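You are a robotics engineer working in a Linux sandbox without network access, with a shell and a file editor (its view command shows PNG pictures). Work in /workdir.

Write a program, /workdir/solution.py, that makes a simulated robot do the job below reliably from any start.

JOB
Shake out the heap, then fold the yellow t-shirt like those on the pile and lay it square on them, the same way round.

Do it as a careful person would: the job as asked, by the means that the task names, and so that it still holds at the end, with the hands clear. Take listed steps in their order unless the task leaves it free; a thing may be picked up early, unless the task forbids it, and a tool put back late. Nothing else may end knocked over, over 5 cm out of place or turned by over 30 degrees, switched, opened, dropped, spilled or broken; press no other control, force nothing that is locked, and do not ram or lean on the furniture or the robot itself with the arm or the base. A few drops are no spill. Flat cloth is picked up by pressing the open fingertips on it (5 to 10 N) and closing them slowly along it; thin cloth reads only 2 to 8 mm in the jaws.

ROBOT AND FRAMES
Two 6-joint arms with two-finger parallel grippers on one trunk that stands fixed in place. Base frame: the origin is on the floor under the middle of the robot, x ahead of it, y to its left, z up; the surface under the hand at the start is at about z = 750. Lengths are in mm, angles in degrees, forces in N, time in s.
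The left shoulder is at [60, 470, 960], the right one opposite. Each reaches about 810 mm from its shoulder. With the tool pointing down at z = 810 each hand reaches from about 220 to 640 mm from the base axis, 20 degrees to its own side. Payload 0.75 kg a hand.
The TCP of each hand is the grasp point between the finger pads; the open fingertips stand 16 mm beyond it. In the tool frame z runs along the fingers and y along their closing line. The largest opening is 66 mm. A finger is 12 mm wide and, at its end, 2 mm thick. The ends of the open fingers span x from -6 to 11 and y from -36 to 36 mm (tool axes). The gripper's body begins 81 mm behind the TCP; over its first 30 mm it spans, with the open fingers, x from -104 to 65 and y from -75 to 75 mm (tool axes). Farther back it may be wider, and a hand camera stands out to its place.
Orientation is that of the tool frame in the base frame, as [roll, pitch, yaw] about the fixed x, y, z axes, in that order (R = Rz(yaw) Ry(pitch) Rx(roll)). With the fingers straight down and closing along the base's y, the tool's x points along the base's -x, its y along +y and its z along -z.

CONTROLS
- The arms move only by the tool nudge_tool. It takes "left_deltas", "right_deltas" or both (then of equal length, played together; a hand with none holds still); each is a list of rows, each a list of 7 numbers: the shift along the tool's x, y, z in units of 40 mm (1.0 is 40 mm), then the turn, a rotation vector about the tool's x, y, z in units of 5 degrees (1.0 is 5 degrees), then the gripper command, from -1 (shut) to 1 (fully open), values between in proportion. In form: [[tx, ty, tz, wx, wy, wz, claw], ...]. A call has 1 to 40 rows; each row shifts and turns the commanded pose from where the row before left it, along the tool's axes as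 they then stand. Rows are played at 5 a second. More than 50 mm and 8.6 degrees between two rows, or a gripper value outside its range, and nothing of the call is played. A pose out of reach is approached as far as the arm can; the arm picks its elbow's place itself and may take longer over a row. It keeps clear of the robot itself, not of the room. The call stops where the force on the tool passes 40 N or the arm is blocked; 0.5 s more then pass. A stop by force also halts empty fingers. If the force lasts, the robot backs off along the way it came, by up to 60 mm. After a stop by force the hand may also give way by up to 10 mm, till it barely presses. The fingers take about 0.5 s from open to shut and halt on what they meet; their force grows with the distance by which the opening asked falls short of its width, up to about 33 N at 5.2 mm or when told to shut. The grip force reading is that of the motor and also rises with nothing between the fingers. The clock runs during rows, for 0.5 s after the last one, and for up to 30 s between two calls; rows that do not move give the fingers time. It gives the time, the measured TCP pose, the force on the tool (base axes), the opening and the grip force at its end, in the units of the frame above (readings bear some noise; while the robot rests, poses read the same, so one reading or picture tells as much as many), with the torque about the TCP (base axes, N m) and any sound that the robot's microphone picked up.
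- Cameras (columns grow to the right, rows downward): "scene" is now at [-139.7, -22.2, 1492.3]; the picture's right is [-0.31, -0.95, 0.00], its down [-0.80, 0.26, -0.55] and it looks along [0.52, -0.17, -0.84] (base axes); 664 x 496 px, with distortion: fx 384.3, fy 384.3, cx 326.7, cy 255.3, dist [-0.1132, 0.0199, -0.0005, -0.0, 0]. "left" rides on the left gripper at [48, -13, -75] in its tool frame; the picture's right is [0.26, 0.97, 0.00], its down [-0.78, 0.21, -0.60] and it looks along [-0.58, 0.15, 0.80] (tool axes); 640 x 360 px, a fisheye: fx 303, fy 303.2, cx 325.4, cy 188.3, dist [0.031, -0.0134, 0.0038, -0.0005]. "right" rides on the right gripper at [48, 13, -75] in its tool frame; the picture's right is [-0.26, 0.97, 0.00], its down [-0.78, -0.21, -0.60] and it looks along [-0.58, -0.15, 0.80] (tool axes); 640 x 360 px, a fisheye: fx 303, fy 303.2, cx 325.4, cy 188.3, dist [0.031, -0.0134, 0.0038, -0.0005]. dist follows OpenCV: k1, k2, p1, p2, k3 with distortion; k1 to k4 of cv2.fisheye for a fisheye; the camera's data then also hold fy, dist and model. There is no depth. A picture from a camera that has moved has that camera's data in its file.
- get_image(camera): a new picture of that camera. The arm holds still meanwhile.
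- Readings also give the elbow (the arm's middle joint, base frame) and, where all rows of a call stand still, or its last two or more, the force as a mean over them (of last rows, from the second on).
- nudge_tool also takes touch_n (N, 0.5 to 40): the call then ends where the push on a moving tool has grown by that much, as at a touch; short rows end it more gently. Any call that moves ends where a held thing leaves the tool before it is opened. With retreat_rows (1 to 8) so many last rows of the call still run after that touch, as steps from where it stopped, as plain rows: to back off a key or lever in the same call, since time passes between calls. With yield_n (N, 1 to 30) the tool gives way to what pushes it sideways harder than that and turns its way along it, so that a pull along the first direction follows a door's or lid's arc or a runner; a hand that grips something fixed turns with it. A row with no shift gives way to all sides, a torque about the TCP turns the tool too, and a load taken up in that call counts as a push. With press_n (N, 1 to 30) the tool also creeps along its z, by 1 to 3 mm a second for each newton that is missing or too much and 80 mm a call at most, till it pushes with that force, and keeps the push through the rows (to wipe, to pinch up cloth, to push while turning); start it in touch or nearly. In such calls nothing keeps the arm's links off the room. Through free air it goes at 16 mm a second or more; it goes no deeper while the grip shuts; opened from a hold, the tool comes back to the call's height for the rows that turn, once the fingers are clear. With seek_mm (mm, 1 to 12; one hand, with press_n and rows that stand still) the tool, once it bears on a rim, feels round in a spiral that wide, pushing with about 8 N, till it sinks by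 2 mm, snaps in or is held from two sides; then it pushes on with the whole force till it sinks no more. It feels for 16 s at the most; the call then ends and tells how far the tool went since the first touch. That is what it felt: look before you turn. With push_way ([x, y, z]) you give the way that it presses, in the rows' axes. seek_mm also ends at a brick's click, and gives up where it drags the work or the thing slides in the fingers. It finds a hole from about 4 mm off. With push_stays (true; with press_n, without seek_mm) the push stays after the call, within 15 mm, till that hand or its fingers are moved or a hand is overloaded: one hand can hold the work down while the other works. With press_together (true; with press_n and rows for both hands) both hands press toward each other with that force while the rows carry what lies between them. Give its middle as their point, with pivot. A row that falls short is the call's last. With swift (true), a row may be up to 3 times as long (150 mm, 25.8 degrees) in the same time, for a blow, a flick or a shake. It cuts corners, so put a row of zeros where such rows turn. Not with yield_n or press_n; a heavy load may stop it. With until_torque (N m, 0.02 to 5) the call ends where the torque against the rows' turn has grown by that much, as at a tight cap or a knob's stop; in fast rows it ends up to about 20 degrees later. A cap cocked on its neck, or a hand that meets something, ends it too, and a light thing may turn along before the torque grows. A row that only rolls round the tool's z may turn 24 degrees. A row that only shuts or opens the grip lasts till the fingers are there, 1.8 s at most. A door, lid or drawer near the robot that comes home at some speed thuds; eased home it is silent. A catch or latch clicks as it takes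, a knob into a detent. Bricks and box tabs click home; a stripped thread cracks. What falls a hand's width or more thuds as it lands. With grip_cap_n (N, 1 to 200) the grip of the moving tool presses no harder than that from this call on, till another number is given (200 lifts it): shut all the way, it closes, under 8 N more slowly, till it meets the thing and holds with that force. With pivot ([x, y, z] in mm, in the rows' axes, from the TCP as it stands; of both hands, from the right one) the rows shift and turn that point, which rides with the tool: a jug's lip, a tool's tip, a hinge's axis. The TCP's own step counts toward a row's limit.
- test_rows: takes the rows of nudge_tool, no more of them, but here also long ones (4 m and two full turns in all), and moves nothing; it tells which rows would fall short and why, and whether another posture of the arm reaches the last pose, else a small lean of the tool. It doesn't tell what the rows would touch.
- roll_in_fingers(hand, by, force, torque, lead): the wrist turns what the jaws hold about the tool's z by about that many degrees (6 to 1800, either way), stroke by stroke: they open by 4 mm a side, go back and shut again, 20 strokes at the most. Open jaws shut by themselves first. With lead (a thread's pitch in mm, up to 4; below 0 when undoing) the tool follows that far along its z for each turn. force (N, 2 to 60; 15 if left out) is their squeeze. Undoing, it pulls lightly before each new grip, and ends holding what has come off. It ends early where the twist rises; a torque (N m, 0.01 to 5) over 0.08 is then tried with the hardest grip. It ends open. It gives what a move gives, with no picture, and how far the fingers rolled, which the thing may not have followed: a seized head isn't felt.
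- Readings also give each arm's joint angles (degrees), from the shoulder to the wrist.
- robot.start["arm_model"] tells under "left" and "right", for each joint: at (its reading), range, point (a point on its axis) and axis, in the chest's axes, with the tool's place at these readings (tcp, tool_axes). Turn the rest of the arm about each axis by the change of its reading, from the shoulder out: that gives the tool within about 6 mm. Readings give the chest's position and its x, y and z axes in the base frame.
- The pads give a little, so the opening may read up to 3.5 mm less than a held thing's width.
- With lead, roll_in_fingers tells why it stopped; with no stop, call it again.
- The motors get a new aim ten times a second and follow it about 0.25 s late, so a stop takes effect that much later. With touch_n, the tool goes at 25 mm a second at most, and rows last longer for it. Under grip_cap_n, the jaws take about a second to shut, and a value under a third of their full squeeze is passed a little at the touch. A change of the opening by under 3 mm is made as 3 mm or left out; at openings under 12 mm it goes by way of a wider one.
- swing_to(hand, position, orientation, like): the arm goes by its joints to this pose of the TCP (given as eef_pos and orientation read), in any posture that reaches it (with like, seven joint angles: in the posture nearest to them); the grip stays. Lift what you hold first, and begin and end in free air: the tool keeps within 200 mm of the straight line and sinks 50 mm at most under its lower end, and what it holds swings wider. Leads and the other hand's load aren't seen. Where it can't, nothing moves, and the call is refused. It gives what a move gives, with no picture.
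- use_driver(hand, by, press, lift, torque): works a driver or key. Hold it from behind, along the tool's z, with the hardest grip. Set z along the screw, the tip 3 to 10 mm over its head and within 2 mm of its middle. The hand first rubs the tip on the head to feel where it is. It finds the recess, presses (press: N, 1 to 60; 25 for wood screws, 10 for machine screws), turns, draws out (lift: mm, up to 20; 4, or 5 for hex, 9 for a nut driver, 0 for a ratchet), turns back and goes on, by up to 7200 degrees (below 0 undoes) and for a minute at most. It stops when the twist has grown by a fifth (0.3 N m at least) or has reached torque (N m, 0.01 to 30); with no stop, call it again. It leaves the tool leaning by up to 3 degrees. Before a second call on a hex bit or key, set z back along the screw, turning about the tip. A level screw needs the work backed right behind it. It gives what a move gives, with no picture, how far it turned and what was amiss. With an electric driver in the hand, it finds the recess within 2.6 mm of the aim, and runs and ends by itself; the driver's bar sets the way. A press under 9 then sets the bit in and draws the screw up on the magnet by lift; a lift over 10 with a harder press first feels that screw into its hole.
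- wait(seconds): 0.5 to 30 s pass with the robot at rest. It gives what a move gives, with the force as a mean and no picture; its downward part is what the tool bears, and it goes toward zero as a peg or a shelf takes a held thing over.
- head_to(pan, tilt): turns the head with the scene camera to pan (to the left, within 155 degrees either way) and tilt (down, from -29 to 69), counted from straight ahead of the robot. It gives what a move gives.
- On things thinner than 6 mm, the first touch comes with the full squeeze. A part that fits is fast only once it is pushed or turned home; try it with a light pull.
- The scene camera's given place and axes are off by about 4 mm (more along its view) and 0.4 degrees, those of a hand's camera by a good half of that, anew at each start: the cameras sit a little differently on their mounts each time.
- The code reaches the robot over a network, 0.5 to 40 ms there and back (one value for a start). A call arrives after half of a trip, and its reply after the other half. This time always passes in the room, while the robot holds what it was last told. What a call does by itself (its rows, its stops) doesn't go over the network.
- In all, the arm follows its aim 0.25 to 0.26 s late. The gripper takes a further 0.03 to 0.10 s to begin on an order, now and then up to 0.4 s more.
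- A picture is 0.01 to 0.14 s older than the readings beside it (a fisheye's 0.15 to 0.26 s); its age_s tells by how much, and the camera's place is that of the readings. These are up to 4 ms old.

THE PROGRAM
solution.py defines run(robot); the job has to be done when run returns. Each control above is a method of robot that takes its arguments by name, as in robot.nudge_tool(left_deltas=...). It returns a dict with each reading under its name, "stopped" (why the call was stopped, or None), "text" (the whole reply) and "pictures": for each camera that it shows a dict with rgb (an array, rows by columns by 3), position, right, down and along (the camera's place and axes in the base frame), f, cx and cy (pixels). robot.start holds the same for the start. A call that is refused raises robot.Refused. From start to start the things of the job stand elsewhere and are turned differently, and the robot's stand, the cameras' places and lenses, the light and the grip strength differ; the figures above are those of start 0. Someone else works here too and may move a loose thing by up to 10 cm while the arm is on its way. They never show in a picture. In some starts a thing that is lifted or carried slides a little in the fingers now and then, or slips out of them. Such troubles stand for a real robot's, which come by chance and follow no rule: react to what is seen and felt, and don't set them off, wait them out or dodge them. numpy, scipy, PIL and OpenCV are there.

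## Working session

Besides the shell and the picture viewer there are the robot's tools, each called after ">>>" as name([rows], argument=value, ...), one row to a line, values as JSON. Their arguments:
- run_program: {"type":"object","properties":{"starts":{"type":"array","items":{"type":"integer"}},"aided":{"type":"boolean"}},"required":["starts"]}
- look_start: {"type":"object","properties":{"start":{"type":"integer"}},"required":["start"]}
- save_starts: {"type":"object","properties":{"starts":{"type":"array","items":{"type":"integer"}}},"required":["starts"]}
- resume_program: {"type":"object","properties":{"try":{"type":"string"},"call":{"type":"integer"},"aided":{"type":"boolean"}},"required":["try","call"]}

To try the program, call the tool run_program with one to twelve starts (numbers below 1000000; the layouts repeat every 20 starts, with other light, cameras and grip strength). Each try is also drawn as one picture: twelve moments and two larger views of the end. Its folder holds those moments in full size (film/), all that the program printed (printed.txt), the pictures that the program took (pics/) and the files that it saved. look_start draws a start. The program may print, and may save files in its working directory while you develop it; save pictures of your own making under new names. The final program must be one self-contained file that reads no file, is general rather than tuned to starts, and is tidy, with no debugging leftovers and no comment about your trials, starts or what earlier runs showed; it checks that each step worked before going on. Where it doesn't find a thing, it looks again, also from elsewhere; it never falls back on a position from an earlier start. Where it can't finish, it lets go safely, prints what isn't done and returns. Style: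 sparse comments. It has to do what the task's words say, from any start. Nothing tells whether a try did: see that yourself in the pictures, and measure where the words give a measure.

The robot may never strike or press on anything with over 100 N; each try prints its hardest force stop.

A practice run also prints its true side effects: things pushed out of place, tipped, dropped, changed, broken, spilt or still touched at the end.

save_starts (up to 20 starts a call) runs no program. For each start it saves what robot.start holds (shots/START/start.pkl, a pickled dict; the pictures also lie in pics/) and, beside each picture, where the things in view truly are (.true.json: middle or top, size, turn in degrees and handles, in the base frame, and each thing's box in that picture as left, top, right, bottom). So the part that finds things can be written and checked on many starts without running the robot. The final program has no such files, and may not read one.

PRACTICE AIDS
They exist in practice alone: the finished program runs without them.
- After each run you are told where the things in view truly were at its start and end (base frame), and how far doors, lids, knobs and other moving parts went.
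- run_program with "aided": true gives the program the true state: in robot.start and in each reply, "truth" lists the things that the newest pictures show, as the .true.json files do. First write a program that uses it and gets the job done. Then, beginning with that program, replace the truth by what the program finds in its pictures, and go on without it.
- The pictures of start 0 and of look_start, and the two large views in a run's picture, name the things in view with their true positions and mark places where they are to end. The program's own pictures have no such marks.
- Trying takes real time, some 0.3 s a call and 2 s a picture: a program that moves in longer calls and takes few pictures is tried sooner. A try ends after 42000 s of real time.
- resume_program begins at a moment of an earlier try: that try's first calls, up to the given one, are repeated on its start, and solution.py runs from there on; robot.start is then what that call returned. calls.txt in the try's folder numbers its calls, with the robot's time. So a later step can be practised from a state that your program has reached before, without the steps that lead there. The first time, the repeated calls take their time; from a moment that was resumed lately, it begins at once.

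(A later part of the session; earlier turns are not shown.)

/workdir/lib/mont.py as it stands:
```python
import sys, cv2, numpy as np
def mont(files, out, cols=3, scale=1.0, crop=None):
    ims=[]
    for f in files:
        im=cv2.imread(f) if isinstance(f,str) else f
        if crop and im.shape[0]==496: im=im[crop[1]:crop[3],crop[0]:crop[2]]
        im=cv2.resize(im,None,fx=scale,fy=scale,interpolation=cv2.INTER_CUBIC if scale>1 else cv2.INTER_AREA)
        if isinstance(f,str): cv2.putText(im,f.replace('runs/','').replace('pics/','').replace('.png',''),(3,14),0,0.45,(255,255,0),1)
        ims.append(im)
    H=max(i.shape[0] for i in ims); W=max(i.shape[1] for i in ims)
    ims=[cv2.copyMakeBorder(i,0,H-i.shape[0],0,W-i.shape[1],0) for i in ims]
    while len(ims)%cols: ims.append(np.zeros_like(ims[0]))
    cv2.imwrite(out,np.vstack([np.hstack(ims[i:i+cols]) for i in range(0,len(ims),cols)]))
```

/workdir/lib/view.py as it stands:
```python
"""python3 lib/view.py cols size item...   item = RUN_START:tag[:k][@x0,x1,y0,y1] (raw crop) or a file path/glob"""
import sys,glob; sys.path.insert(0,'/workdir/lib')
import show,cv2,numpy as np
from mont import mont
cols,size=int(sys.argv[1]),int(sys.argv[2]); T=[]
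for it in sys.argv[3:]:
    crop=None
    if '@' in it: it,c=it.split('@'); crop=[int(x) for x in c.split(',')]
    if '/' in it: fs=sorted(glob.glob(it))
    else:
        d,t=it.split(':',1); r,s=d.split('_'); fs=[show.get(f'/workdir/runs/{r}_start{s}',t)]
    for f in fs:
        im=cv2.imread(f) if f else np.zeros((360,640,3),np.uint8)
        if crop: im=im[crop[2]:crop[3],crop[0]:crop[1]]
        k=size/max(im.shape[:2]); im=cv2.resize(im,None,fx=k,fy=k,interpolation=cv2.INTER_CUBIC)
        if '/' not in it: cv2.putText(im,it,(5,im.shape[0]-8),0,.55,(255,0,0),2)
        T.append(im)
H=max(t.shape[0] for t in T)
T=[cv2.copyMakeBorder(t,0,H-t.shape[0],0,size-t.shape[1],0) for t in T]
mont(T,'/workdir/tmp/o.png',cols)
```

```bash
cd /workdir; cat m/c_push.py m/dbg.py m/x10.py
```

```text
# ---------------------------------------------------------------- sliding the board

BOARD = np.array([130., 120.])
RIM = np.array([(x, y) for x in (-1, -.5, 0, .5, 1) for y in (-1, -.5, 0, .5, 1) if max(abs(x), abs(y)) == 1]) * BOARD
WAYS = [(h, pitch) for h in ('right', 'left') for pitch in (14, 25, 38, 48)]


def turned(v, a):
    c, s = np.cos(np.radians(a)), np.sin(np.radians(a))
    return np.stack([c * v[..., 0] - s * v[..., 1], s * v[..., 0] + c * v[..., 1]], -1)


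def compose(p, d):
    return np.concatenate([p[..., :2] + turned(d[..., :2], p[..., 2]), p[..., 2:] + d[..., 2:]], -1)


def stroke_table():
    """Contact points with their edge's normal, and the board's motion every 12 mm, in the board's frame."""
    contacts, motions = [], []
    for edge in range(4):
        for along in np.linspace(-80, 80, 9):
            for slant in (-20, -10, 0, 10, 20):
                c = -BOARD[edge % 2] * dirv(90 * edge) + along * dirv(90 * edge + 90)
                v = dirv(90 * edge + slant)
                a = np.degrees((c[0] * v[1] - c[1] * v[0]) / 20000) * 12 * np.arange(24)
                xy = np.vstack([[0, 0], np.cumsum(turned(12 * v, (a[1:] + a[:-1]) / 2), 0)])
                contacts.append([*c, 90 * edge])
                motions.append(np.column_stack([xy, a]))
    return np.array(contacts), np.array(motions)


CONTACTS, MOTIONS = stroke_table()


def clearance(mask):
    d = ndi.distance_transform_edt(mask == 0) * RES if mask.any() else np.full(mask.shape, 999.)

    def at(xy):
        c = np.round(to_px(xy)).astype(int)
        return d[c[..., 1].clip(0, d.shape[0] - 1), c[..., 0].clip(0, d.shape[1] - 1)]
    return at


def can_push(h, K, pitch):
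    w = K[..., :2] - turned(np.array([WRIST * np.sin(np.radians(pitch)), 0]), K[..., 2]) - SHOULDER[h][:2]
    z = TABLE + WRIST * np.cos(np.radians(pitch)) - SHOULDER[h][2]
    d = np.sqrt((w ** 2).sum(-1) + z * z)
    return (d < 575) & (d > 225) & (w[..., 0] > 100) & (np.arcsin(z / d) + np.arccos(np.minimum(d / 606, 1)) > .24)


def strokes_from(pose, free, pick=slice(None)):
    Q = compose(pose, MOTIONS[pick])
    K = compose(Q, CONTACTS[pick][:, None])
    rim = Q[..., None, :2] + turned(RIM, Q[..., None, 2])
    gap, near = free(rim).min(-1), rim[..., 0].min(-1)
    ok = (gap >= np.minimum(gap[:, :1], 16)) & (near >= np.minimum(near[:, :1], 190)) & (K[..., 0] > 265)
    ok &= free(compose(K[:, :1, None], np.array([[-25., y, 0] for y in (-35, 0, 35)]))[..., :2]).min(-1) > 18
    way = np.full(ok.shape, -1)
    for i, (h, pitch) in reversed(list(enumerate(WAYS))):
        way[np.logical_and.accumulate(ok & can_push(h, K, pitch), 1)] = i
    return Q, K, way


def miss(Q, goal):
    return np.hypot(np.linalg.norm(Q[..., :2] - goal[:2], axis=-1), 2 * (Q[..., 2] - goal[2]))


def plan_stroke(pose, goal, free):
    """The best next stroke, looking two strokes ahead."""
    Q, K, way = strokes_from(pose, free)
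    cost = np.where(way >= 0, miss(Q, goal), 1e9)
    cost[:, 0] = 1e9
    if cost.min() > 14:
        for i in range(0, len(Q), 2):
            for j in range(3, Q.shape[1], 3):
                if cost[i, j] < miss(pose, goal) + 30 and i // 5 % 2 == 0:
                    Q2, _, way2 = strokes_from(Q[i, j], free, slice(0, None, 4))
                    after = np.where(way2 >= 0, miss(Q2, goal), 1e9).min()
                    cost[i, j] = min(cost[i, j], after + 10 + .05 * miss(Q[i, j], goal))
    i, j = np.unravel_index(np.argmin(cost), cost.shape)
    return (K[i, :j + 1], *WAYS[way[i, j]]) if cost[i, j] < miss(pose, goal) - 3 else None


def stroke(arms, K, h, pitch):
    flip = rot([0, 0, 1], 180 * (abs(wrap(K[0, 2] - radial(h, K[0]))) > 95))

    def at(k, back, z):
        return {h: fit(h, v3(k[:2] - back * dirv(k[2]), z), tool(k[2], pitch) @ flip, 66), 'step': 46 if z > 770 else 25}
    arms.move(at(K[0], 40, 930), at(K[0], 32, 785), at(K[0], 32, 762))
    arms.press([h], 9)
    z = arms.aim[h][0][2] + 1 + 9 * arms.softness(h)
    arms.move(at(K[0], 32, z + 3), *[at(k, 5, z) for k in [*K[:-1:2], K[-1]]], {})
    behind = -arms.lag(h)[:2] @ dirv(K[-1, 2])
    if behind > 4:
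        arms.move(at(K[-1], 5 - min(behind, 20), z))
    arms.move(at(K[-1], 30, z + 10), at(K[-1], 45, 930))


def dock(mask):
    """Where the board is clear of the cloth and best within the left hand's reach."""
    free = clearance(mask)
    Q = np.stack(np.meshgrid(np.arange(340, 480, 5.), np.arange(-330, -100, 5.), [-4., 0, 4, 8, 12]), -1).reshape(-1, 3)
    rim = Q[:, None, :2] + turned(RIM, Q[:, None, 2])
    ok = (free(rim).min(1) > 18) & (rim[..., 0].min(1) > 205)
    far = np.linalg.norm(compose(Q, np.array([75., 70, 0]))[:, :2] - SHOULDER['left'][:2], axis=1)
    return Q[np.argmin(far + 1e3 * ~ok)]


# ---------------------------------------------------------------- development only
import time, sys
LOG = open('log.txt', 'w')
def print(*a):
    LOG.write(' '.join(str(np.round(x, 1)) if isinstance(x, (float, np.floating, np.ndarray)) else str(x) for x in a) + '\n'); LOG.flush()
KNOWN = ('clock', 'left_', 'right_', 'chest', 'head pan', 'left joints allow', 'right joints allow')
class Spy:
    def __init__(s, robot):
        s.r = robot; s.start = robot.start; s.Refused = robot.Refused; s.n = 0; s.truth = robot.start.get('truth'); s.arms = None
    def __getattr__(s, name):
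        def call(**k):
            f = sys._getframe(1); tags = []
            while f and f.f_code.co_name != 'run':
                if f.f_code.co_name not in ('move', 'picture', '<dictcomp>', '<listcomp>', 'call'): tags.append(f.f_code.co_name)
                if isinstance(f.f_locals.get('self'), Arms): s.arms = f.f_locals['self']
                f = f.f_back
            t = time.time(); r = getattr(s.r, name)(**k); s.n += name != 'get_image' or 1
            if r.get('truth') and (name != 'get_image' or k['camera'] == 'scene') and any(t['name'] == 't-shirt' for t in r['truth']): s.truth = r['truth']
            print(f'#{s.n}', name, '<'.join(tags[:3]) + ('.' + k['camera'][0] if name == 'get_image' else ''), 'dt %.0f' % (time.time() - t), time.strftime('%H:%M'), 'clock', r.get('clock'), 'stop', r.get('stopped'))
            for l in r['text'].split('\n'):
                if not l.startswith(KNOWN) and l != 'taken': print('    TEXT', l)
            for h in HANDS:
                if h + '_deltas' not in k and k.get('hand') != h or 'left_eef_pos' not in r: continue
                R = Rot.from_euler('xyz', r[h + '_orientation'], degrees=True).as_matrix(); p = r[h + '_eef_pos'] + TIP * R[:, 2]
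                print('   ', h[0], p.round().astype(int).tolist(), 'lag', (p - s.arms.aim[h][0]).round().astype(int).tolist(), 'F', np.round(r[h + '_contact_force']).astype(int).tolist(), 'w', r[h + '_gripper_width'], 'q', np.round(r[h + '_joint angles'][4:]).astype(int).tolist())
            if name == 'get_image' and k['camera'] == 'scene':
                for t in r.get('truth', []) or []:
                    if t.get('name') == 't-shirt': print('    T', np.array(t['own_corners'], int).tolist(), t['neck'], t['lies_open'], t['top_z'])
            return r
        return call
    def thing(s, name):
        return max((t for t in s.truth if t['name'] == name), key=lambda t: t['centre'][2])
    def true(s, name):
        t = s.thing(name)
        return np.array([*t['centre'][:2], wrap(t['yaw'] + 90)])

class Job:
    def __init__(self, robot):
        self.arms = Arms(robot); self.robot = robot

    def look(self, thick=8):
        self.pic, self.thick = self.arms.picture(), thick; z = TABLE + thick / 2
        self.pile = self.robot.true('folded t-shirt'); self.board = self.robot.true('shirt board')
        self.mask = shirt_mask(self.pic, self.pile, z)
        return outline(self.mask)

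    def slide_board(self, goal, tol=22, cloth=True):
        for _ in range(5):
            if cloth: self.look(24)
            else: self.arms.picture(); self.board = self.robot.true('shirt board'); self.mask *= 0
            print('board', self.board, 'goal', goal)
            plan = miss(self.board, goal) > tol and plan_stroke(self.board, goal, clearance(self.mask))
            if not plan:
                break
            stroke(self.arms, *plan)
            self.arms.park()

    def line_up(self, targets, opening):
        """Hovers over the targets (hand: place, orientation) and corrects them by the hands' cameras."""
        arms = self.arms
        def over(z):
            return {h: fit(h, v3(p, z) - 60 * R[:, 2], R, opening) for h, (p, R) in targets.items()}
        arms.move(over(850), over(790))
        fixed = {}
        for h, (p, R) in targets.items():
            pic = arms.picture(h)
            off = hand_offset(pic, arms.pose(h)[0], *edge_points(self.pic, self.mask, self.thick, pic['position']))
            print('   align', h, off)
            fixed[h] = p - off[:2], rot(off[3:] * [1, 1, 0], -1) @ R
        return fixed

    def pinch(self, targets, opening):
        arms = self.arms
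        down, slope = {}, {}
        for h, (p, R) in targets.items():
            R = fit(h, v3(p, 748), R)[1]
            slope[h] = abs(R[2, 1]) / 2 + .02
            down[h] = v3(p, 760 + slope[h] * opening), R, opening
        arms.move({h: (p + [0, 0, 28], R, w) for h, (p, R, w) in down.items()}, dict(down, step=20), touching=True)
        for before, after in ((opening, 16), (16, 0)):
            arms.press(targets)
            closing = {h: by((0, 0, -2 - slope[h] * (before - after)), after) for h in targets}
            arms.move(dict(closing, rows=1 + (before - after) // 16), touching=True)
        arms.move(each(by((0, 0, 2), 0), targets))
        return [h for h in targets if not arms.holds(h)]

    def take_sides(self, o, a, at, V, roll, w):
        e, n = axes(a)
        print('V', np.array(list(V.values())))
        T = self.line_up({h: (o + at * e + SIDE[h] * V[h] * n, sideways(h, a, 15, roll)) for h in HANDS}, w)
        todo = HANDS
        for _ in range(3):
            todo = self.pinch({h: T[h] for h in todo}, w)
            if not todo:
                break
            self.arms.move(each(by((0, 0, 8), 20), todo), each(by((0, 0, 30), w), todo))
            T.update({h: (T[h][0] - SIDE[h] * 7 * n, T[h][1]) for h in todo})
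        else:
            raise Trouble('empty')
        self.arms.picture('left'); self.arms.picture('right')
        return {h: T[h][0] - o - at * e for h in HANDS}, {h: (T[h][0] - o) @ n for h in HANDS}

    def let_go_sides(self, a):
        n = dirv(a + 90)
        self.arms.move(each(by((0, 0, 5), 22), rows=2), dict({h: by(v3(SIDE[h] * 42 * n, 4)) for h in HANDS}, step=16), each(by((0, 0, 60), back=30)))
        self.arms.park()

    def fold_half(self, want=219):
        arms = self.arms
        C = self.look(14)
        o, a = strip_frame(C); e, n = axes(a)
        u, v = local(C, o, a)
        self.shoulder = {h: half_width(u, SIDE[h] * v, -385) for h in HANDS}
        G, _ = self.take_sides(o, a, -28, {h: half_width(u, SIDE[h] * v, -28) - 18 for h in HANDS}, 180, 50)
        def at(u, z, tilt, roll):
            return dict({h: fit(h, v3(o + u * e + G[h] + SIDE[h] * 0 * n, z), sideways(h, a, tilt, roll)) for h in HANDS}, step=36)
        arms.move(at(-28, 810, 25, 170), at(-28, 925, 45, 120))
        u, v = local(self.look(14), o, a)
        top = u[abs(v) < 62].min()
        du = top + 52
        print('strip', o, a, 'top', top, 'du', du)
        arms.move(at(du * .4, 905, 50, 90), at(du * .78, 860, 45, 55), at(du * .96, 815, 40, 40), at(du, 783, 36, 36))
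        for _ in range(2):
            u, v = local(self.look(30), o, a)
            length = np.median(u[(abs(v) < 55) & (u > top + 150)]) - top
            print('length', length)
            if abs(length - want) < 5: break
            du += 1.5 * np.clip(want - length, -15, 15)
            arms.move(at(du, 788, 36, 36), at(du, 783, 36, 36))
        arms.picture('left'); arms.picture('right')
        self.let_go_sides(a)
        self.hem = o + du * e

    def turn_over(self, w=60, inset=22):
        arms = self.arms
        C = self.look(24); pc, pa = self.pile[:2], self.pile[2]
        c, a = packet_frame(C, 0); e, n = axes(a); u, v = local(C, c, a)
        top, end = u[abs(v) < 62].min(), np.median(u[(u > 60) & (abs(v) < 55)]) - 4
        hw = {h: half_width(u, SIDE[h] * v, end - 35) for h in HANDS}
        print('packet', c, a, 'top', top, 'end', end, 'hw', np.array(list(hw.values())))
        pitch = {'left': 30, 'right': 22}
        def hand(h, yaw, side=0):
            return tool(yaw - SIDE[h] * 90, pitch[h], SIDE[h] * side)
        grip = end - w / 2 + 6
        T = self.line_up({h: (c + grip * e + SIDE[h] * (hw[h] - inset) * n, hand(h, a, 0)) for h in HANDS}, w)
        if self.pinch(T, w): raise Trouble('empty')
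        arms.picture('left'); arms.picture('right')
        V = {h: (T[h][0] - c) @ n for h in HANDS}
        L = grip - top
        def at(m, yaw, z, side=0):
            return dict({h: fit(h, v3(m + (V[h] + SIDE[h] * 2) * dirv(yaw + 90), z), hand(h, yaw, side)) for h in HANDS}, step=36)
        m = c + grip * e
        arms.move(at(m - 5 * e, a, 800), at(m - .25 * L * e, a, 765 + .65 * L), at(m - .6 * L * e, a, 775 + L), at(m - .6 * L * e, a, 850 + L))
        arms.picture(); arms.picture('left')
        pe = dirv(pa); foot = pc + 100 * pe
        arms.move(at(foot, pa, 850 + L), {}, {}, at(foot - 5 * pe, pa, 822 + L))
        arms.picture(); arms.picture('left')
        way = [(.25, .9), (.55, .68), (.85, .35), (1, .05)]
        arms.move(*[at(foot - f * 195 * pe, pa, 812 + k * L, -20 * f) for f, k in way])
        arms.picture(); arms.picture('left'); arms.picture('right')
        arms.move(each(by(v3(-4 * pe), 26), rows=2), each(by(v3(-20 * pe, 4)), step=14), each(by((0, 0, 70), back=30)))
        arms.park()
        arms.picture()
        for h in HANDS:
            p = v3(pc + SIDE[h] * 130 * dirv(pa + 90), 900)
            arms.move({h: outward(h, p, 30, 66)}, swift=True); arms.picture(h); arms.park()

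def run(robot):
    job = Job(Spy(robot)); job.arms.adrift.update(HANDS); job.arms.park()
    job.turn_over()
```

>>> resume_program(try="014_start3", call=69, aided=true)

```text
start 3: the program ran to its end; ended at 133 s after 34 calls; force stops 0; side effects: pile board was pushed out of place; picture: runs/023_start3/film.png
truly, at the start (base frame, mm): t-shirt middle [410.0, -9.0, 780.0], its own corners (two of the hem, then the upper outer ends) [[392.0, -28.0, 762.0], [416.0, -27.0, 751.0], [502.0, -63.0, 751.0], [343.0, 70.0, 766.0]], the middle of its top edge [448.0, 31.0, 752.0], 21% lying open; folded t-shirt middle [420.0, -435.0, 793.0], turned -60.0 degrees; folded t-shirt middle [420.0, -437.0, 772.0], turned -62.0 degrees; shirt board middle [419.0, -434.0, 756.0], turned -61.0 degrees
truly, at the end (base frame, mm): t-shirt middle [298.0, -291.0, 810.0], its own corners (two of the hem, then the upper outer ends) [[350.0, -226.0, 813.0], [369.0, -318.0, 808.0], [318.0, -357.0, 825.0], [292.0, -217.0, 816.0]], the middle of its top edge [423.0, -272.0, 805.0], 26% lying open; folded t-shirt middle [372.0, -276.0, 793.0], turned -82.0 degrees; folded t-shirt middle [375.0, -269.0, 772.0], turned -84.0 degrees; shirt board middle [372.0, -274.0, 756.0], turned -83.0 degrees
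```

```bash
cd /workdir; cat lib/base0.py lib/vis0.py lib/com3.py
```

```text
import time, json, pickle
import numpy as np
from scipy.spatial.transform import Rotation as Rot

SH = {'left': np.array([60., 470, 960]), 'right': np.array([60., -470, 960])}
S = {'left': 1, 'right': -1}
DOWN = np.diag([-1., 1, -1])
KNOWN = ('clock', 'left_', 'right_', 'chest', 'head pan', 'left joints allow', 'right joints allow')

def rot(axis, deg):
    a = np.asarray(axis, float)
    return Rot.from_rotvec(a / np.linalg.norm(a) * np.radians(deg)).as_matrix()

def unit(v):
    v = np.asarray(v, float); return v / (np.linalg.norm(v) + 1e-9)

def dirv(a):
    return np.array([np.cos(np.radians(a)), np.sin(np.radians(a))])

def ang(v):
    return np.degrees(np.arctan2(v[1], v[0]))

def ori(yaw, tilt):
    return rot([0, 0, 1], yaw) @ rot([0, -1, 0], tilt) @ DOWN

def radial(h, p):
    return np.degrees(np.arctan2(p[1] - SH[h][1], p[0] - SH[h][0]))

def need(h, p, yaw, lo=0, lim=590):
    ts = np.arange(lo, 120, 1.)
    d = np.array([np.linalg.norm(np.asarray(p) - 216 * ori(yaw, t)[:, 2] - SH[h]) for t in ts])
    return ts[np.argmax(d < lim)] if (d < lim).any() else ts[np.argmin(d)]

def P(h, p, g, yaw=None, lo=0):
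    yaw = radial(h, p) if yaw is None else yaw
    return np.array(p, float), ori(yaw, need(h, p, yaw, lo)), g

LOG = open('log.txt', 'w')
def print(*a):
    LOG.write(' '.join(str(x) for x in a) + '\n'); LOG.flush()

def lean(b, t):
    return rot([*dirv(b - 90), 0], t)

def P2(h, p, g, yaw, lo=0, lim=590):
    b = radial(h, p)
    for t in np.arange(lo, 80, 1.):
        R = lean(b, t) @ ori(yaw, 0)
        if np.linalg.norm(np.asarray(p) - 216 * R[:, 2] - SH[h]) < lim: break
    return np.array(p, float), R, g

class Bot:
    def __init__(s, robot):
        s.r = robot; s.last = robot.start; s.truth = robot.start.get('truth'); s.n = 0
        s.cmd = {h: s.pose(h) for h in SH}
        s.grip = {h: s.last[h + '_gripper_width'] / 33 - 1 if s.last[h + '_gripper_width'] > 12 else -1 for h in SH}
    def pose(s, h):
        R = Rot.from_euler('xyz', s.last[h + '_orientation'], degrees=True).as_matrix()
        return np.array(s.last[h + '_eef_pos'], float) + 16 * R[:, 2], R
    def err(s, h):
        return s.pose(h)[0] - s.cmd[h][0]
    def shirt(s):
        return [t for t in s.truth if t['name'] == 't-shirt'][0]
    def call(s, name, tag='', **k):
        t = time.time(); r = getattr(s.r, name)(**k); s.n += 1
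        if 'left_eef_pos' in r: s.last = r
        if r.get('truth') and any(t['name'] == 't-shirt' for t in r['truth']): s.truth = r['truth']
        print(f'#{s.n}', name, tag, 'dt %.0f' % (time.time() - t), time.strftime('%H:%M'), 'clock', r.get('clock'), 'stop', r.get('stopped'))
        for l in r['text'].split('\n'):
            if not l.startswith(KNOWN) and l != 'taken': print('    TEXT', l)
        if 'left_eef_pos' in r:
            for h in SH:
                if h + '_deltas' not in k: continue
                p, R = s.pose(h)
                print('   ', h[0], np.round(p), 'err', np.round(p - s.cmd[h][0]), np.round(np.degrees(Rot.from_matrix(R @ s.cmd[h][1].T).as_rotvec()), 1), 'F', s.last[h + '_contact_force'], 'w', s.last[h + '_gripper_width'], s.last[h + '_finger_force'])
        for t in r.get('truth', []) or []:
            if t.get('name') == 't-shirt': print('    T', np.array(t['own_corners'], int).tolist(), t['neck'], t['lies_open'], t['top_z'])
        return r
    def path(s, tag, *legs, **k):
        rows = {h: [] for h in SH}
        used = [h for h in SH if any(h in l for l in legs)]
        big = 3 if k.get('swift') else 1
        for leg in legs:
            n = leg.get('n', 1)
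            goal = {h: leg.get(h, (*s.cmd[h], s.grip[h])) for h in used}
            goal = {h: (g(s, h) if callable(g) else g) for h, g in goal.items()}
            for h, (p, R, g) in goal.items():
                p0, R0 = s.cmd[h]
                d = np.linalg.norm((p - 16 * R[:, 2]) - (p0 - 16 * R0[:, 2]))
                n = max(n, d / leg.get('step', 46 * big), np.degrees(Rot.from_matrix(R0.T @ R).magnitude()) / (8.3 * big))
            n = int(np.ceil(n - 1e-6))
            for h, (p, R, g) in goal.items():
                p0, R0 = s.cmd[h]; w = Rot.from_matrix(R0.T @ R).as_rotvec() / n
                Rc = R0; g0 = s.grip[h]
                for i in range(n):
                    Rn = Rc @ Rot.from_rotvec(w).as_matrix()
                    d = (p - p0) / n - 16 * (Rn[:, 2] - Rc[:, 2])
                    rows[h].append([float(x) for x in (*(Rc.T @ d / 40), *(np.degrees(w) / 5), np.clip(g0 + (g - g0) * (i + 1) / n, -1, 1))])
                    Rc = Rn
                s.cmd[h] = (np.array(p, float), R); s.grip[h] = g
        for i in range(0, len(rows[used[0]]), 40):
            r = s.call('nudge_tool', tag, **{h + '_deltas': rows[h][i:i + 40] for h in used}, **k)
            if r['stopped']: break
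        if r['stopped'] or any(np.linalg.norm(s.err(h)) > 45 for h in used):
            print('    RESYNC')
            for h in used: s.cmd[h] = s.pose(h)
        return r
    def snap(s, cam='scene', tag=''):
        return s.call('get_image', tag, camera=cam)['pictures'][cam]

def by(d=(0, 0, 0), g=None, back=0):
    return lambda s, h: (s.cmd[h][0] + np.array(d, float) - back * s.cmd[h][1][:, 2], s.cmd[h][1], s.grip[h] if g is None else g)

def pinch(b, G, width=46, z=742, rows=3, yaw={}, lo=15, above=850):
    g = width / 33 - 1
    T = {h: P(h, [*G[h], z], g, yaw.get(h), lo) for h in G}
    b.path('above', {h: (np.array([*G[h], above]), T[h][1], g) for h in G})
    b.path('down', {h: (T[h][0] + [0, 0, 25], T[h][1], g) for h in G}, T)
    b.path('shut', dict({h: by((0, 0, 4), -1) for h in G}, n=rows), {})

def release(b, hands, g=0.2):
    b.path('open', {h: by(g=g) for h in hands}, {h: by((0, 0, 25), back=50) for h in hands}, {h: by((0, 0, 45)) for h in hands})

def park(b):
    b.path('park', {h: P(h, [280, S[h] * 500, 1030], 0.4, yaw=-S[h] * 10) for h in SH}, swift=True)

def pair(c, half, z, a=0, lo=0):
    n = dirv(a + 90)
    return {h: P(h, [*(np.array(c, float) + S[h] * half * n), z], -1, lo=lo) for h in SH}

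def stretch(b, c, half, z, a=0, lo=55, step=30, most=290):
    n = dirv(a + 90)
    while half < most:
        half += step
        b.path('stretch', pair(c, half, z, a, lo))
        pull = (b.err('right') - b.err('left'))[:2] @ n
        if pull > 16: return half - (pull - 8) / 2
    return half

def shake(b, c, half, z, a=0, lo=55):
    b.path('shake', *[l for dz in (60, -50, 60, -50) for l in (pair(c, half, z + dz, a, lo), {})], pair(c, half, z, a, lo), swift=True)
import cv2
from scipy import ndimage as ndi

RES = 2.0
XS = np.arange(1000, 150, -RES); YS = np.arange(800, -800, -RES)

def project(p, Q):
    d = np.asarray(Q, float) - p['position']
    x, y, z = d @ p['right'], d @ p['down'], d @ p['along']
    k = np.asarray(p['dist'], float)
    if p.get('model') == 'fisheye':
        r = np.hypot(x, y) + 1e-9; t = np.arctan2(r, z)
        s = t * (1 + k[0] * t**2 + k[1] * t**4 + k[2] * t**6 + k[3] * t**8) / r
        u, v = x * s, y * s
    else:
        z = np.maximum(z, 1e-3); x, y = x / z, y / z; r2 = x * x + y * y
        s = 1 + k[0] * r2 + k[1] * r2**2 + k[4] * r2**3
        u = x * s + 2 * k[2] * x * y + k[3] * (r2 + 2 * x * x); v = y * s + k[2] * (r2 + 2 * y * y) + 2 * k[3] * x * y
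    return np.stack([p['f'] * u + p['cx'], p.get('fy', p['f']) * v + p['cy']], -1)

def top_view(p, z):
    X, Y = np.meshgrid(XS, YS, indexing='ij')
    uv = project(p, np.stack([X, Y, np.full_like(X, z)], -1)).astype(np.float32)
    return cv2.remap(np.ascontiguousarray(p['rgb']), uv[..., 0], uv[..., 1], cv2.INTER_LINEAR)

def to_xy(cr):
    cr = np.asarray(cr, float)
    return np.stack([XS[0] - RES * cr[..., 1], YS[0] - RES * cr[..., 0]], -1)

def to_px(xy):
    xy = np.asarray(xy, float)
    return np.stack([(YS[0] - xy[..., 1]) / RES, (XS[0] - xy[..., 0]) / RES], -1)

def balanced(im):
    (c0, r0), (c1, r1) = to_px([[750, 350], [250, -350]]).astype(int)
    q = im[r0:r1:3, c0:c1:3].reshape(-1, 3).astype(np.float32)
    q = q[q[:, 2] >= np.percentile(q[:, 2], 60)]
    return im.astype(np.float32) / np.median(q, 0)

def yellow(k):
    r, g, b = k[..., 0] + 1e-3, k[..., 1], k[..., 2]
    m = (b < 0.68 * r) & (g > 0.70 * r) & (r > 0.2)
    return cv2.morphologyEx(m.astype(np.uint8), cv2.MORPH_OPEN, np.ones((3, 3), np.uint8))

def rect(c, a, hu, hv):
    e, n = dirv(a), dirv(a + 90)
    return np.array([np.asarray(c[:2]) + su * hu * e + sv * hv * n for su, sv in ((1, 1), (-1, 1), (-1, -1), (1, -1))])

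def shirt_mask(p, pile, z=755):
    k = balanced(top_view(p, z)); m = yellow(k)
    if pile is not None:
        c, a = pile; cam = p['position']
        q = [cam[:2] + (rect(c, a, hu, hv) - cam[:2]) * (cam[2] - z) / (cam[2] - h) for h, hu, hv in ((750, 134, 124), (810, 124, 104))]
        cv2.fillConvexPoly(m, cv2.convexHull(to_px(np.vstack(q)).astype(np.int32)), 0)
    n, lab, st, cen = cv2.connectedComponentsWithStats(m)
    ok = [i for i in range(1, n) if abs(to_xy(cen[i])[1]) < 500 and to_xy(cen[i])[0] < 850]
    i = max(ok, key=lambda i: st[i, 4])
    return ndi.binary_fill_holes(lab == i).astype(np.uint8), k

def outline(m):
    c = max(cv2.findContours(m, cv2.RETR_EXTERNAL, cv2.CHAIN_APPROX_NONE)[0], key=len)[:, 0]
    return to_xy(ndi.gaussian_filter1d(c.astype(float), 1.5, axis=0, mode='wrap'))

def find_hem(C, depth=120):
    best = None
    for a in range(0, 360, 3):
        e, n = dirv(a), dirv(a + 90)
        u, v = C @ e, C @ n
        top = np.percentile(u, 93)
        band = (u > top - depth) & (u < top - 25)
        if band.sum() < 20: continue
        mid = (v[band].max() + v[band].min()) / 2
        l, r = np.median(v[band & (v > mid)]), np.median(v[band & (v < mid)])
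        if not 250 < l - r < 360: continue
        on = (u > top - 30) & (v < l - 20) & (v > r + 20)
        if on.sum() < 20: continue
        h = np.median(u[on])
        def cover(t, d, lo, hi):
            s = np.zeros(12); i = ((t - lo) / (hi - lo) * 12); w = (i >= 0) & (i < 12)
            np.maximum.at(s, i[w].astype(int), np.exp(-(d[w] / 9) ** 2))
            return s.mean()
        sc = (cover(v, u - h, r + 15, l - 15) ** 2 * cover(u, v - l, h - depth, h - 15) * cover(u, v - r, h - depth, h - 15)) ** .25
        if best is None or sc > best['score']: best = dict(score=sc, a=a, h=h, l=l, r=r)
    if best:
        e, n = dirv(best['a']), dirv(best['a'] + 90)
        for s, key in ((1, 'L'), (-1, 'R')):
            best[key] = C[np.argmax(C @ (e + s * n) - 1e3 * (C @ e < best['h'] - 60))]
    return best

def body_frame(C, a, depth=(30, 220)):
    """Origin at the middle of the hem, axis a from the collar to the hem, from the two side edges."""
    for _ in range(3):
        e, n = dirv(a), dirv(a + 90)
        u, v = C @ e, C @ n
        h = np.percentile(u, 95)
        band = (u < h - depth[0]) & (u > h - depth[1])
        mid = (v[band].max() + v[band].min()) / 2
        fits = [np.polyfit(u[band & (s * (v - mid) > 0)] - h, v[band & (s * (v - mid) > 0)], 1) for s in (1, -1)]
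        o = h * e + (fits[0][1] + fits[1][1]) / 2 * n
        a += np.degrees(np.arctan((fits[0][0] + fits[1][0]) / 2))
    return o, a, fits[0][1] - fits[1][1] - 120 * (fits[0][0] - fits[1][0])

def thing(b, name):
    return max((t for t in b.truth if t['name'] == name), key=lambda t: t['centre'][2])

def start_no(b):
    X = {0: (400, -419), 1: (458, -376), 2: (426, -332), 3: (420, -435), 4: (456, -353), 5: (436, -307), 6: (496, -312), 7: (371, -383), 8: (468, -339), 9: (382, -354), 10: (625, -95), 11: (424, -392), 12: (419, -235), 13: (471, -340), 14: (383, -439), 15: (485, -301), 16: (493, -350), 17: (408, -328), 18: (503, -331), 19: (401, -467)}
    c = thing(b, 'folded t-shirt')['centre'][:2]
    return min(X, key=lambda s: np.hypot(X[s][0] - c[0], X[s][1] - c[1]))

def true_pile(b):
    t = thing(b, 'folded t-shirt')
    return np.array(t['centre'][:2]), t['yaw'] + 90

def look(b, pile, tag, z=755):
    return outline(shirt_mask(b.snap(tag=tag), pile, z)[0])

def G_(w):
    return w / 33 - 1

def tool(a, pitch, side=0):
    return rot([*dirv(a), 0], side) @ ori(a, pitch)

def within(h, p, R):
    w = np.asarray(p) - 216 * R[:, 2] - SH[h]; d = np.linalg.norm(w)
    return d < 596 and np.degrees(np.arcsin(w[2] / d) + np.arccos(d / 606)) > 11

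def fit(h, p, R, g=-1):
    far = ori(radial(h, p), 52)[:, 2]
    axis = np.cross(R[:, 2], far)
    for t in np.arange(0, np.degrees(np.arccos(min(1, R[:, 2] @ far))) + 1):
        Q = rot(axis + 1e-9, t) @ R
        if within(h, p, Q): break
    return np.array(p, float), Q, g

def least_pitch(h, p, a, side=0, lo=0, hi=40):
    for t in range(lo, hi + 1):
        if within(h, p, tool(a, t, side)): break
    return t

def shift(d, g=None):
    return lambda s, h: fit(h, s.cmd[h][0] + np.array(d, float), s.cmd[h][1], s.grip[h] if g is None else g)

def nip(b, T, w):
    """T: hand -> (xy, R)"""
    at = lambda z, g: {h: (np.array([*p, z]), R, g) for h, (p, R) in T.items()}
    b.path('down', at(840, G_(w)), at(768, G_(w)), at(742, G_(w)))
    b.path('shut', dict(at(746, -1), n=3), {})

def stepA(b):
    oc = np.array(b.shirt()['own_corners'])
    G = {h: q[:2] for h, q in (('right', oc[2]), ('left', oc[3]))}
    pinch(b, G, width=36, above=880)
    half = np.linalg.norm(G['left'] - G['right']) / 2 + 40
    c = (480, 80)
    b.path('lift', {h: by((0, 0, 90)) for h in SH}, pair(c, half, 1200, 0, 55))
    half = stretch(b, c, half, 1200)
    b.path('lay', pair((620, 80), half, 1100, 0, 55), pair((290, 80), half, 790, 0, 0))
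    release(b, SH); park(b)

def stepB(b, pile, end, a, kind):
    H = find_hem(look(b, pile, 'afterA'))
    e, n = dirv(H['a']), dirv(H['a'] + 90)
    G = {'left': H['L'] - 7 * (e + n), 'right': H['R'] - 7 * (e - n)}
    pinch(b, G, width=38)
    half = np.linalg.norm(G['left'] - G['right']) / 2 - 10
    end = np.array(end, float); e = dirv(a); c = end - 270 * e
    b.path('lift', {h: by((0, 0, 90)) for h in SH}, pair(c, half, 1230, a, 45))
    half = stretch(b, c, half, 1230, a, 45, step=12) - 4
    at = lambda u, z, lo=30: pair(end + u * e, half, z, a, lo)
    if kind == 0:
        shake(b, c, half, 1240, a, 45)
        b.snap(tag='hang')
        b.path('layB', at(-420, 1200), {}, at(-380, 1120), at(-60, 830), at(0, 768))
    elif kind == 1:
        b.path('shake', *[l for u in (-170, -340, -170, -340) for l in (at(u, 1240, 45), {})], at(-380, 1230, 45), swift=True)
        b.snap(tag='hang')
        b.path('layB', at(-420, 1200), {}, {}, at(-400, 1130), at(-270, 1000), at(-60, 830), at(0, 768))
    else:
        b.path('back', at(-200, 1190, 45), at(-420, 1000), at(-420, 1210), {})
        b.snap(tag='hang')
        b.path('layB', at(-400, 1130), at(-270, 1000), at(-60, 830), at(0, 768))
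    b.path('open', {h: by(g=G_(24)) for h in SH}, {h: by((*(22 * e), 8)) for h in SH}, {h: by((0, 0, 60), back=20) for h in SH})
    park(b)

def flap_legs(h, s, o, a, u, edge, hw, R, inner, du=0, side=15):
    e, n = dirv(a), dirv(a + 90) * s
    end = 2 * hw + 18 - inner; L = inner - hw; top = min(0.85 * L, 62)
    at = lambda f, z, k: fit(h, [*(o + (u + du * f) * e + (edge + (end - edge) * f) * n), z], rot([*e, 0], s * side * k) @ R)
    return [at(.12, 752 + .6 * top, 0), at(.4, 755 + top, .3), at(.75, 755 + top, .7), at(1, 768, 1)]

def flap(b, h, o, a, u, v, hw, du=0, w=32):
    s = S[h]; e, n = dirv(a), dirv(a + 90) * s
    inner = v - 20; mid = inner + w / 2
    last = np.array([*(o + (u + du) * e + (2 * hw + 18 - inner - 28) * n), 770])
    side = 20 if u < -60 else 0
    R = tool(a, least_pitch(h, last, a, s * side, hi=35 if u > -200 else 5))
    nip(b, {h: (o + u * e + mid * n, R)}, w)
    legs = flap_legs(h, s, o, a, u, mid, hw, R, inner, du, side)
    b.path('flap', *[{h: l, 'step': 30} for l in legs])
    b.snap(tag='held')
    b.path('open', {h: by(g=G_(22))}, {h: shift((*(-28 * n), 5))}, {h: by((0, 0, 70))})
    b.path('away', {h: P(h, [420, s * 330, 930], G_(32), yaw=a)}, swift=True)

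def edge_at(C, o, a, s, u):
    U, V = (C - o) @ dirv(a), (C - o) @ dirv(a + 90) * s
    return np.percentile(V[(abs(U - u) < 10) & (V > 0)], 80)

def sleeve_at(C, o, a, s):
    U, V = (C - o) @ dirv(a), (C - o) @ dirv(a + 90) * s
    zone = (U > -330) & (U < -250)
    i = np.argmax(V + 0.3 * U - 1e3 * ~zone)
    return U[i], V[i]

def both(b, s, o, a, C):
    far = 'left' if s > 0 else 'right'; near = 'right' if s > 0 else 'left'
    e, n = dirv(a), dirv(a + 90) * s
    us, vs = -310, min(edge_at(C, o, a, s, -310) - 14, 190)
    vh = edge_at(C, o, a, s, -35); inner = vh - 20; mid = inner + 16
    Rf = tool(a, least_pitch(far, [*(o - 22 * e + 20 * n), 770], a))
    pn = o + us * e + vs * n
    Rn = fit(near, [*pn, 742], ori(radial(near, pn), 0))[1]
    nip(b, {far: (o - 30 * e + mid * n, Rf), near: (pn, Rn)}, 32)
    A = flap_legs(far, s, o, a, -30, mid, 80, Rf, inner, 8, 0)
    B = flap_legs(near, s, o, a, us, vs, 90, Rn, vs - 8, 0, 0)
    b.path('flap', *[{far: x, near: y, 'step': 30} for x, y in zip(A, B)])
    b.snap(tag='held')
    b.path('open', {h: by(g=G_(22)) for h in SH}, {far: shift((*(-28 * n), 5)), near: by((*(-15 * n), 12))}, {h: by((0, 0, 80)) for h in SH})
```

View /workdir/runs/023_start3/film.png

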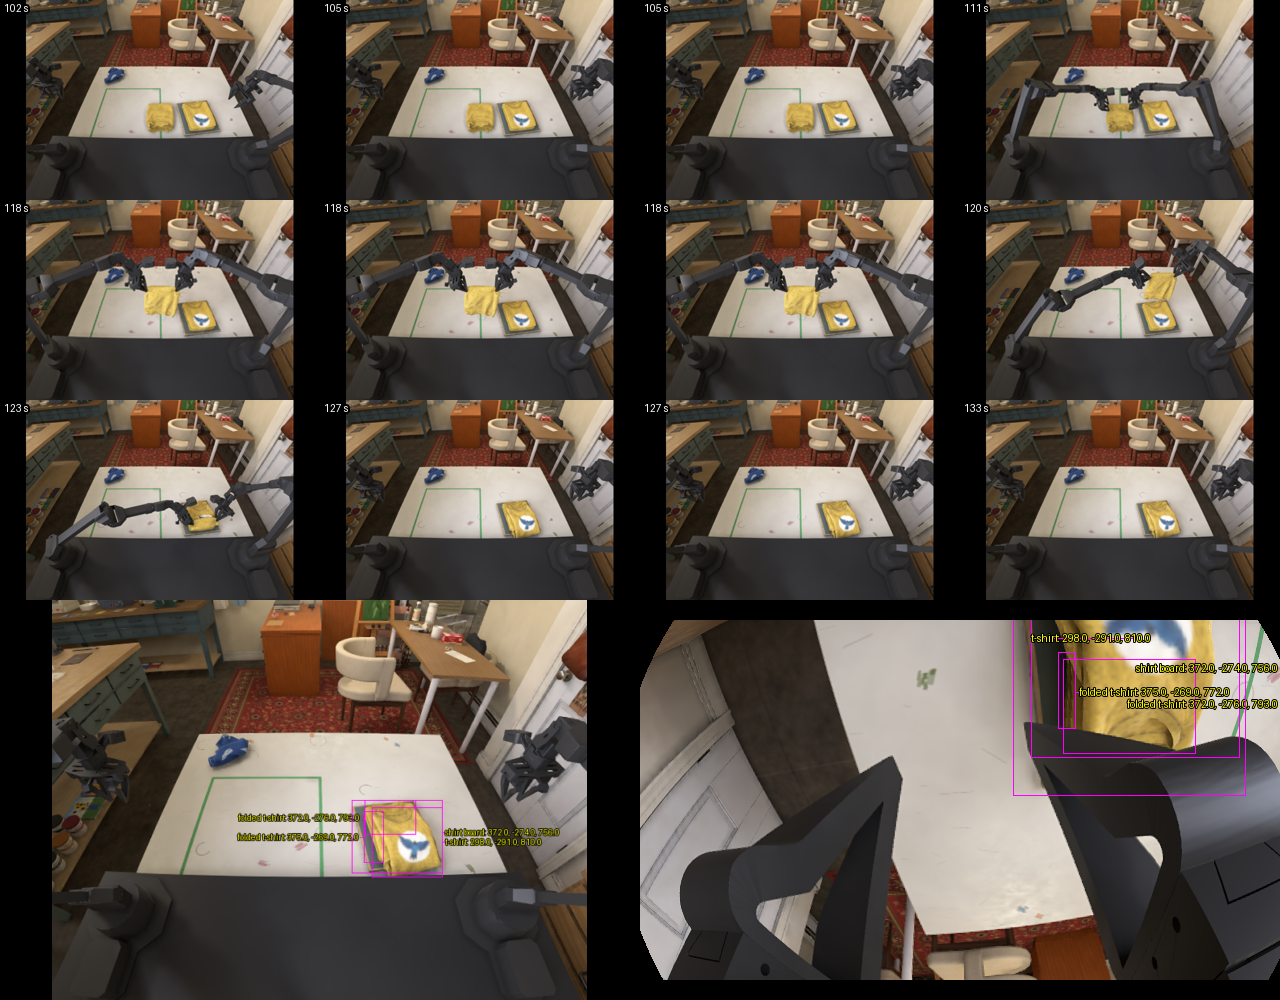

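```bash
cd /workdir; cat runs/023_start3/log.txt; ls runs/023_start3/pics | grep png
```

```text
#1 swing_to park dt 1 09:51 clock 103.8 stop None
    l [290, 501, 1026] lag [-6, -3, 2] F [6, 2, 2] w 46.2 q [0, 88, -18]
#2 swing_to park dt 1 09:51 clock 104.5 stop None
    r [288, -499, 1023] lag [-1, 0, 1] F [1, 2, -3] w 45.9 q [0, 88, -17]
#3 nudge_tool park dt 1 09:51 clock 105.2 stop None
    l [290, 501, 1026] lag [0, 1, -4] F [6, 2, 2] w 46.2 q [0, 88, -18]
    r [288, -499, 1023] lag [-2, 1, -7] F [1, 1, -1] w 45.9 q [0, 88, -17]
#4 get_image look<turn_over.s dt 1 09:51 clock None stop None
    T [[277, 7, 765], [294, -37, 761], [380, -92, 763], [377, 50, 766]] [264.0, -23.0, 752.0] 0.3 790.0
packet [374.5 -16.6] 3.0 top -119.5 end 108.3 hw [86.9 92.9]
#5 nudge_tool line_up<turn_over dt 5 09:52 clock 108.4 stop None
    l [452, 86, 837] lag [-1, 3, -5] F [2, -1, 2] w 59.2 q [32, 46, -71]
    r [465, -108, 841] lag [1, -3, -5] F [1, 1, 3] w 59.2 q [22, 57, -69]
#6 get_image line_up<turn_over.l dt 3 09:52 clock None stop None
   align left [ 7.5  1.6  1.  -2.9  1.2  2.1]
#7 get_image line_up<turn_over.r dt 3 09:52 clock None stop None
   align right [ 5.3 -0.5  2.   2.7  4.1 -2.4]
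#8 nudge_tool pinch<turn_over dt 13 09:52 clock 109.8 stop None
    l [445, 56, 755] lag [-3, 5, -7] F [-7, 6, 7] w 59.2 q [31, 38, -69]
    r [456, -83, 761] lag [-1, -1, -2] F [0, -1, 4] w 59.2 q [19, 44, -67]
#9 nudge_tool press<pinch<turn_over dt 13 09:52 clock 110.6 stop None
    l [445, 56, 755] lag [-2, 4, -4] F [-5, 5, 8] w 59.2 q [31, 38, -69]
    r [456, -82, 760] lag [0, 1, 1] F [0, 1, 8] w 59.2 q [19, 43, -67]
#10 nudge_tool press<pinch<turn_over dt 13 09:52 clock 111.3 stop None
    l [446, 55, 755] lag [-1, 3, -2] F [-5, 4, 9] w 59.6 q [32, 38, -70]
    r [456, -82, 760] lag [0, 2, 2] F [1, 1, 10] w 59.2 q [20, 43, -67]
#11 nudge_tool pinch<turn_over dt 35 09:53 clock 112.9 stop None
    l [446, 52, 754] lag [-1, 0, 0] F [-5, 4, 8] w 15.9 q [32, 37, -70]
    r [456, -80, 759] lag [0, 3, 6] F [0, -1, 11] w 14.8 q [20, 42, -68]
#12 nudge_tool pinch<turn_over dt 20 09:53 clock 113.8 stop None
    l [446, 51, 753] lag [-1, -1, 2] F [-5, 5, 12] w 4.4 q [32, 37, -70]
    r [457, -80, 758] lag [1, 4, 8] F [-2, -2, 14] w 8.9 q [20, 42, -68]
#13 nudge_tool pinch<turn_over dt 15 09:53 clock 114.5 stop None
    l [446, 51, 753] lag [-1, -1, 0] F [-2, 1, 9] w 4.4 q [32, 37, -70]
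    r [457, -80, 758] lag [1, 3, 6] F [-5, -2, 13] w 8.9 q [20, 42, -68]
#14 get_image turn_over.l dt 3 09:53 clock None stop None
#15 get_image turn_over.r dt 2 09:54 clock None stop None
#16 nudge_tool turn_over dt 52 09:54 clock 117.5 stop None
    l [334, 47, 1032] lag [1, 0, -22] F [0, -2, -5] w 4.4 q [19, 66, -42]
    r [339, -91, 1033] lag [-1, 0, -21] F [1, 0, -4] w 8.5 q [16, 76, -48]
#17 get_image turn_over.s dt 2 09:54 clock None stop None
    T [[311, 25, 883], [312, -60, 880], [322, -93, 967], [322, 44, 979]] [328.0, -18.0, 849.0] 0.1 1068.0
#18 get_image turn_over.l dt 3 09:54 clock None stop None
#19 nudge_tool turn_over dt 56 09:55 clock 120.5 stop None
    l [456, -198, 1016] lag [-1, 0, -10] F [-1, -1, 3] w 3.7 q [34, 28, -53]
    r [477, -333, 1015] lag [1, 2, -11] F [10, 2, 2] w 8.5 q [22, 89, -91]
#20 get_image turn_over.s dt 3 09:55 clock None stop None
    T [[438, -217, 870], [452, -300, 861], [463, -333, 948], [450, -199, 966]] [466.0, -252.0, 834.0] 0.1 1050.0
#21 get_image turn_over.l dt 4 09:56 clock None stop None
#22 nudge_tool turn_over dt 58 09:56 clock 123.0 stop None
    l [271, -219, 814] lag [3, 5, -8] F [-7, 14, 5] w 3.3 q [40, 47, -34]
    r [290, -359, 823] lag [2, 2, 1] F [1, 1, 5] w 8.1 q [24, 63, -103]
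#23 get_image turn_over.s dt 2 09:57 clock None stop None
    T [[355, -225, 811], [369, -318, 808], [319, -355, 820], [291, -218, 812]] [428.0, -273.0, 805.0] 0.2 856.0
#24 get_image turn_over.l dt 3 09:57 clock None stop None
#25 get_image turn_over.r dt 3 09:57 clock None stop None
#26 nudge_tool turn_over dt 40 09:57 clock 125.0 stop None
    l [247, -206, 885] lag [-3, 0, -31] F [8, -17, -2] w 26.3 q [38, 50, -30]
    r [269, -373, 916] lag [-7, 1, -6] F [-1, 0, -4] w 25.9 q [21, 81, -97]
#27 nudge_tool park<turn_over dt 11 09:57 clock 126.9 stop None
    l [282, 495, 1019] lag [-8, -5, -11] F [-4, 0, -3] w 46.2 q [0, 87, -16]
    r [285, -499, 1022] lag [-5, 1, -8] F [1, 1, -4] w 45.9 q [0, 88, -19]
#28 get_image turn_over.s dt 1 09:57 clock None stop None
    T [[350, -226, 813], [369, -318, 808], [318, -357, 825], [292, -217, 816]] [423.0, -272.0, 805.0] 0.3 840.0
#29 nudge_tool turn_over dt 3 09:58 clock 128.8 stop None
    l [348, -145, 878] lag [-6, 2, -22] F [-8, 16, -1] w 65.5 q [0, 59, 1]
#30 get_image turn_over.l dt 2 09:58 clock None stop None
#31 nudge_tool park<turn_over dt 3 09:58 clock 130.6 stop None
    l [288, 497, 1018] lag [-2, -3, -12] F [0, 2, -4] w 45.5 q [0, 86, -16]
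    r [286, -500, 1023] lag [-4, 0, -7] F [0, 0, -3] w 45.9 q [0, 88, -18]
#32 nudge_tool turn_over dt 2 09:58 clock 131.8 stop None
    r [382, -403, 897] lag [-8, 1, -3] F [2, 2, 3] w 65.9 q [-1, 24, 2]
#33 get_image turn_over.r dt 1 09:58 clock None stop None
#34 nudge_tool park<turn_over dt 2 09:58 clock 132.8 stop None
    l [288, 498, 1019] lag [-2, -2, -11] F [1, 0, -3] w 45.5 q [0, 87, -17]
    r [285, -500, 1026] lag [-5, 0, -4] F [-2, 1, -2] w 45.9 q [0, 88, -18]
092_scene.png
094_left.png
095_right.png
103_left.png
104_right.png
107_scene.png
108_left.png
110_scene.png
111_left.png
113_scene.png
114_left.png
115_right.png
118_scene.png
120_left.png
123_right.png
```

```bash
cd /workdir; cat m/tv.py; python3 m/tv.py 815 372 -276 8 runs/023_start3/pics/118_scene.png runs/023_start3/pics/120_left.png runs/023_start3/pics/123_right.png; cp tmp/o.png tmp/o1.png; python3 lib/view.py 3 520 runs/023_start3/pics/107_scene.png@250,450,170,360 runs/023_start3/pics/108_left.png runs/023_start3/pics/110_scene.png@330,560,130,350 runs/023_start3/pics/111_left.png runs/023_start3/pics/113_scene.png@330,560,170,360 runs/023_start3/pics/114_left.png runs/023_start3/pics/115_right.png runs/023_start3/pics/118_scene.png@350,510,220,360 runs/023_start3/pics/120_left.png
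```

```text
"""python3 m/tv.py z cx cy yaw pic.png ... : top views with the pile's rectangle"""
import sys,json,glob,cv2,numpy as np
ns={}; exec(open('/workdir/m/a_base.py').read()+open('/workdir/m/b_vis.py').read(),ns)
def load(f):
    d=json.load(open(f[:-4]+'.json')); d={k:(np.array(v) if isinstance(v,list) else v) for k,v in d.items()}
    d['rgb']=cv2.imread(f)[...,::-1].copy(); return d
def top(pic,z,c,a,half=(170,150),k=2,box=(114.5,94.5)):
    e,n=ns['axes'](a); U,V=np.meshgrid(np.arange(half[0],-half[0],-1/k),np.arange(half[1],-half[1],-1/k),indexing='ij')
    im=ns['sample'](pic,np.array(c)+U[...,None]*e+V[...,None]*n,z)[...,::-1].astype(np.uint8).copy()
    for d,col in ((0,(0,0,255)),(25,(255,0,0)),(-25,(255,0,0))):
        cv2.rectangle(im,(int(k*(half[1]-box[1]-d)),int(k*(half[0]-box[0]-d))),(int(k*(half[1]+box[1]+d)),int(k*(half[0]+box[0]+d))),col,1)
    return im
if __name__=='__main__':
    z,x,y,a=map(float,sys.argv[1:5])
    cv2.imwrite('/workdir/tmp/o.png',np.hstack([top(load(f),z,(x,y),a) for f in sys.argv[5:]]))
```

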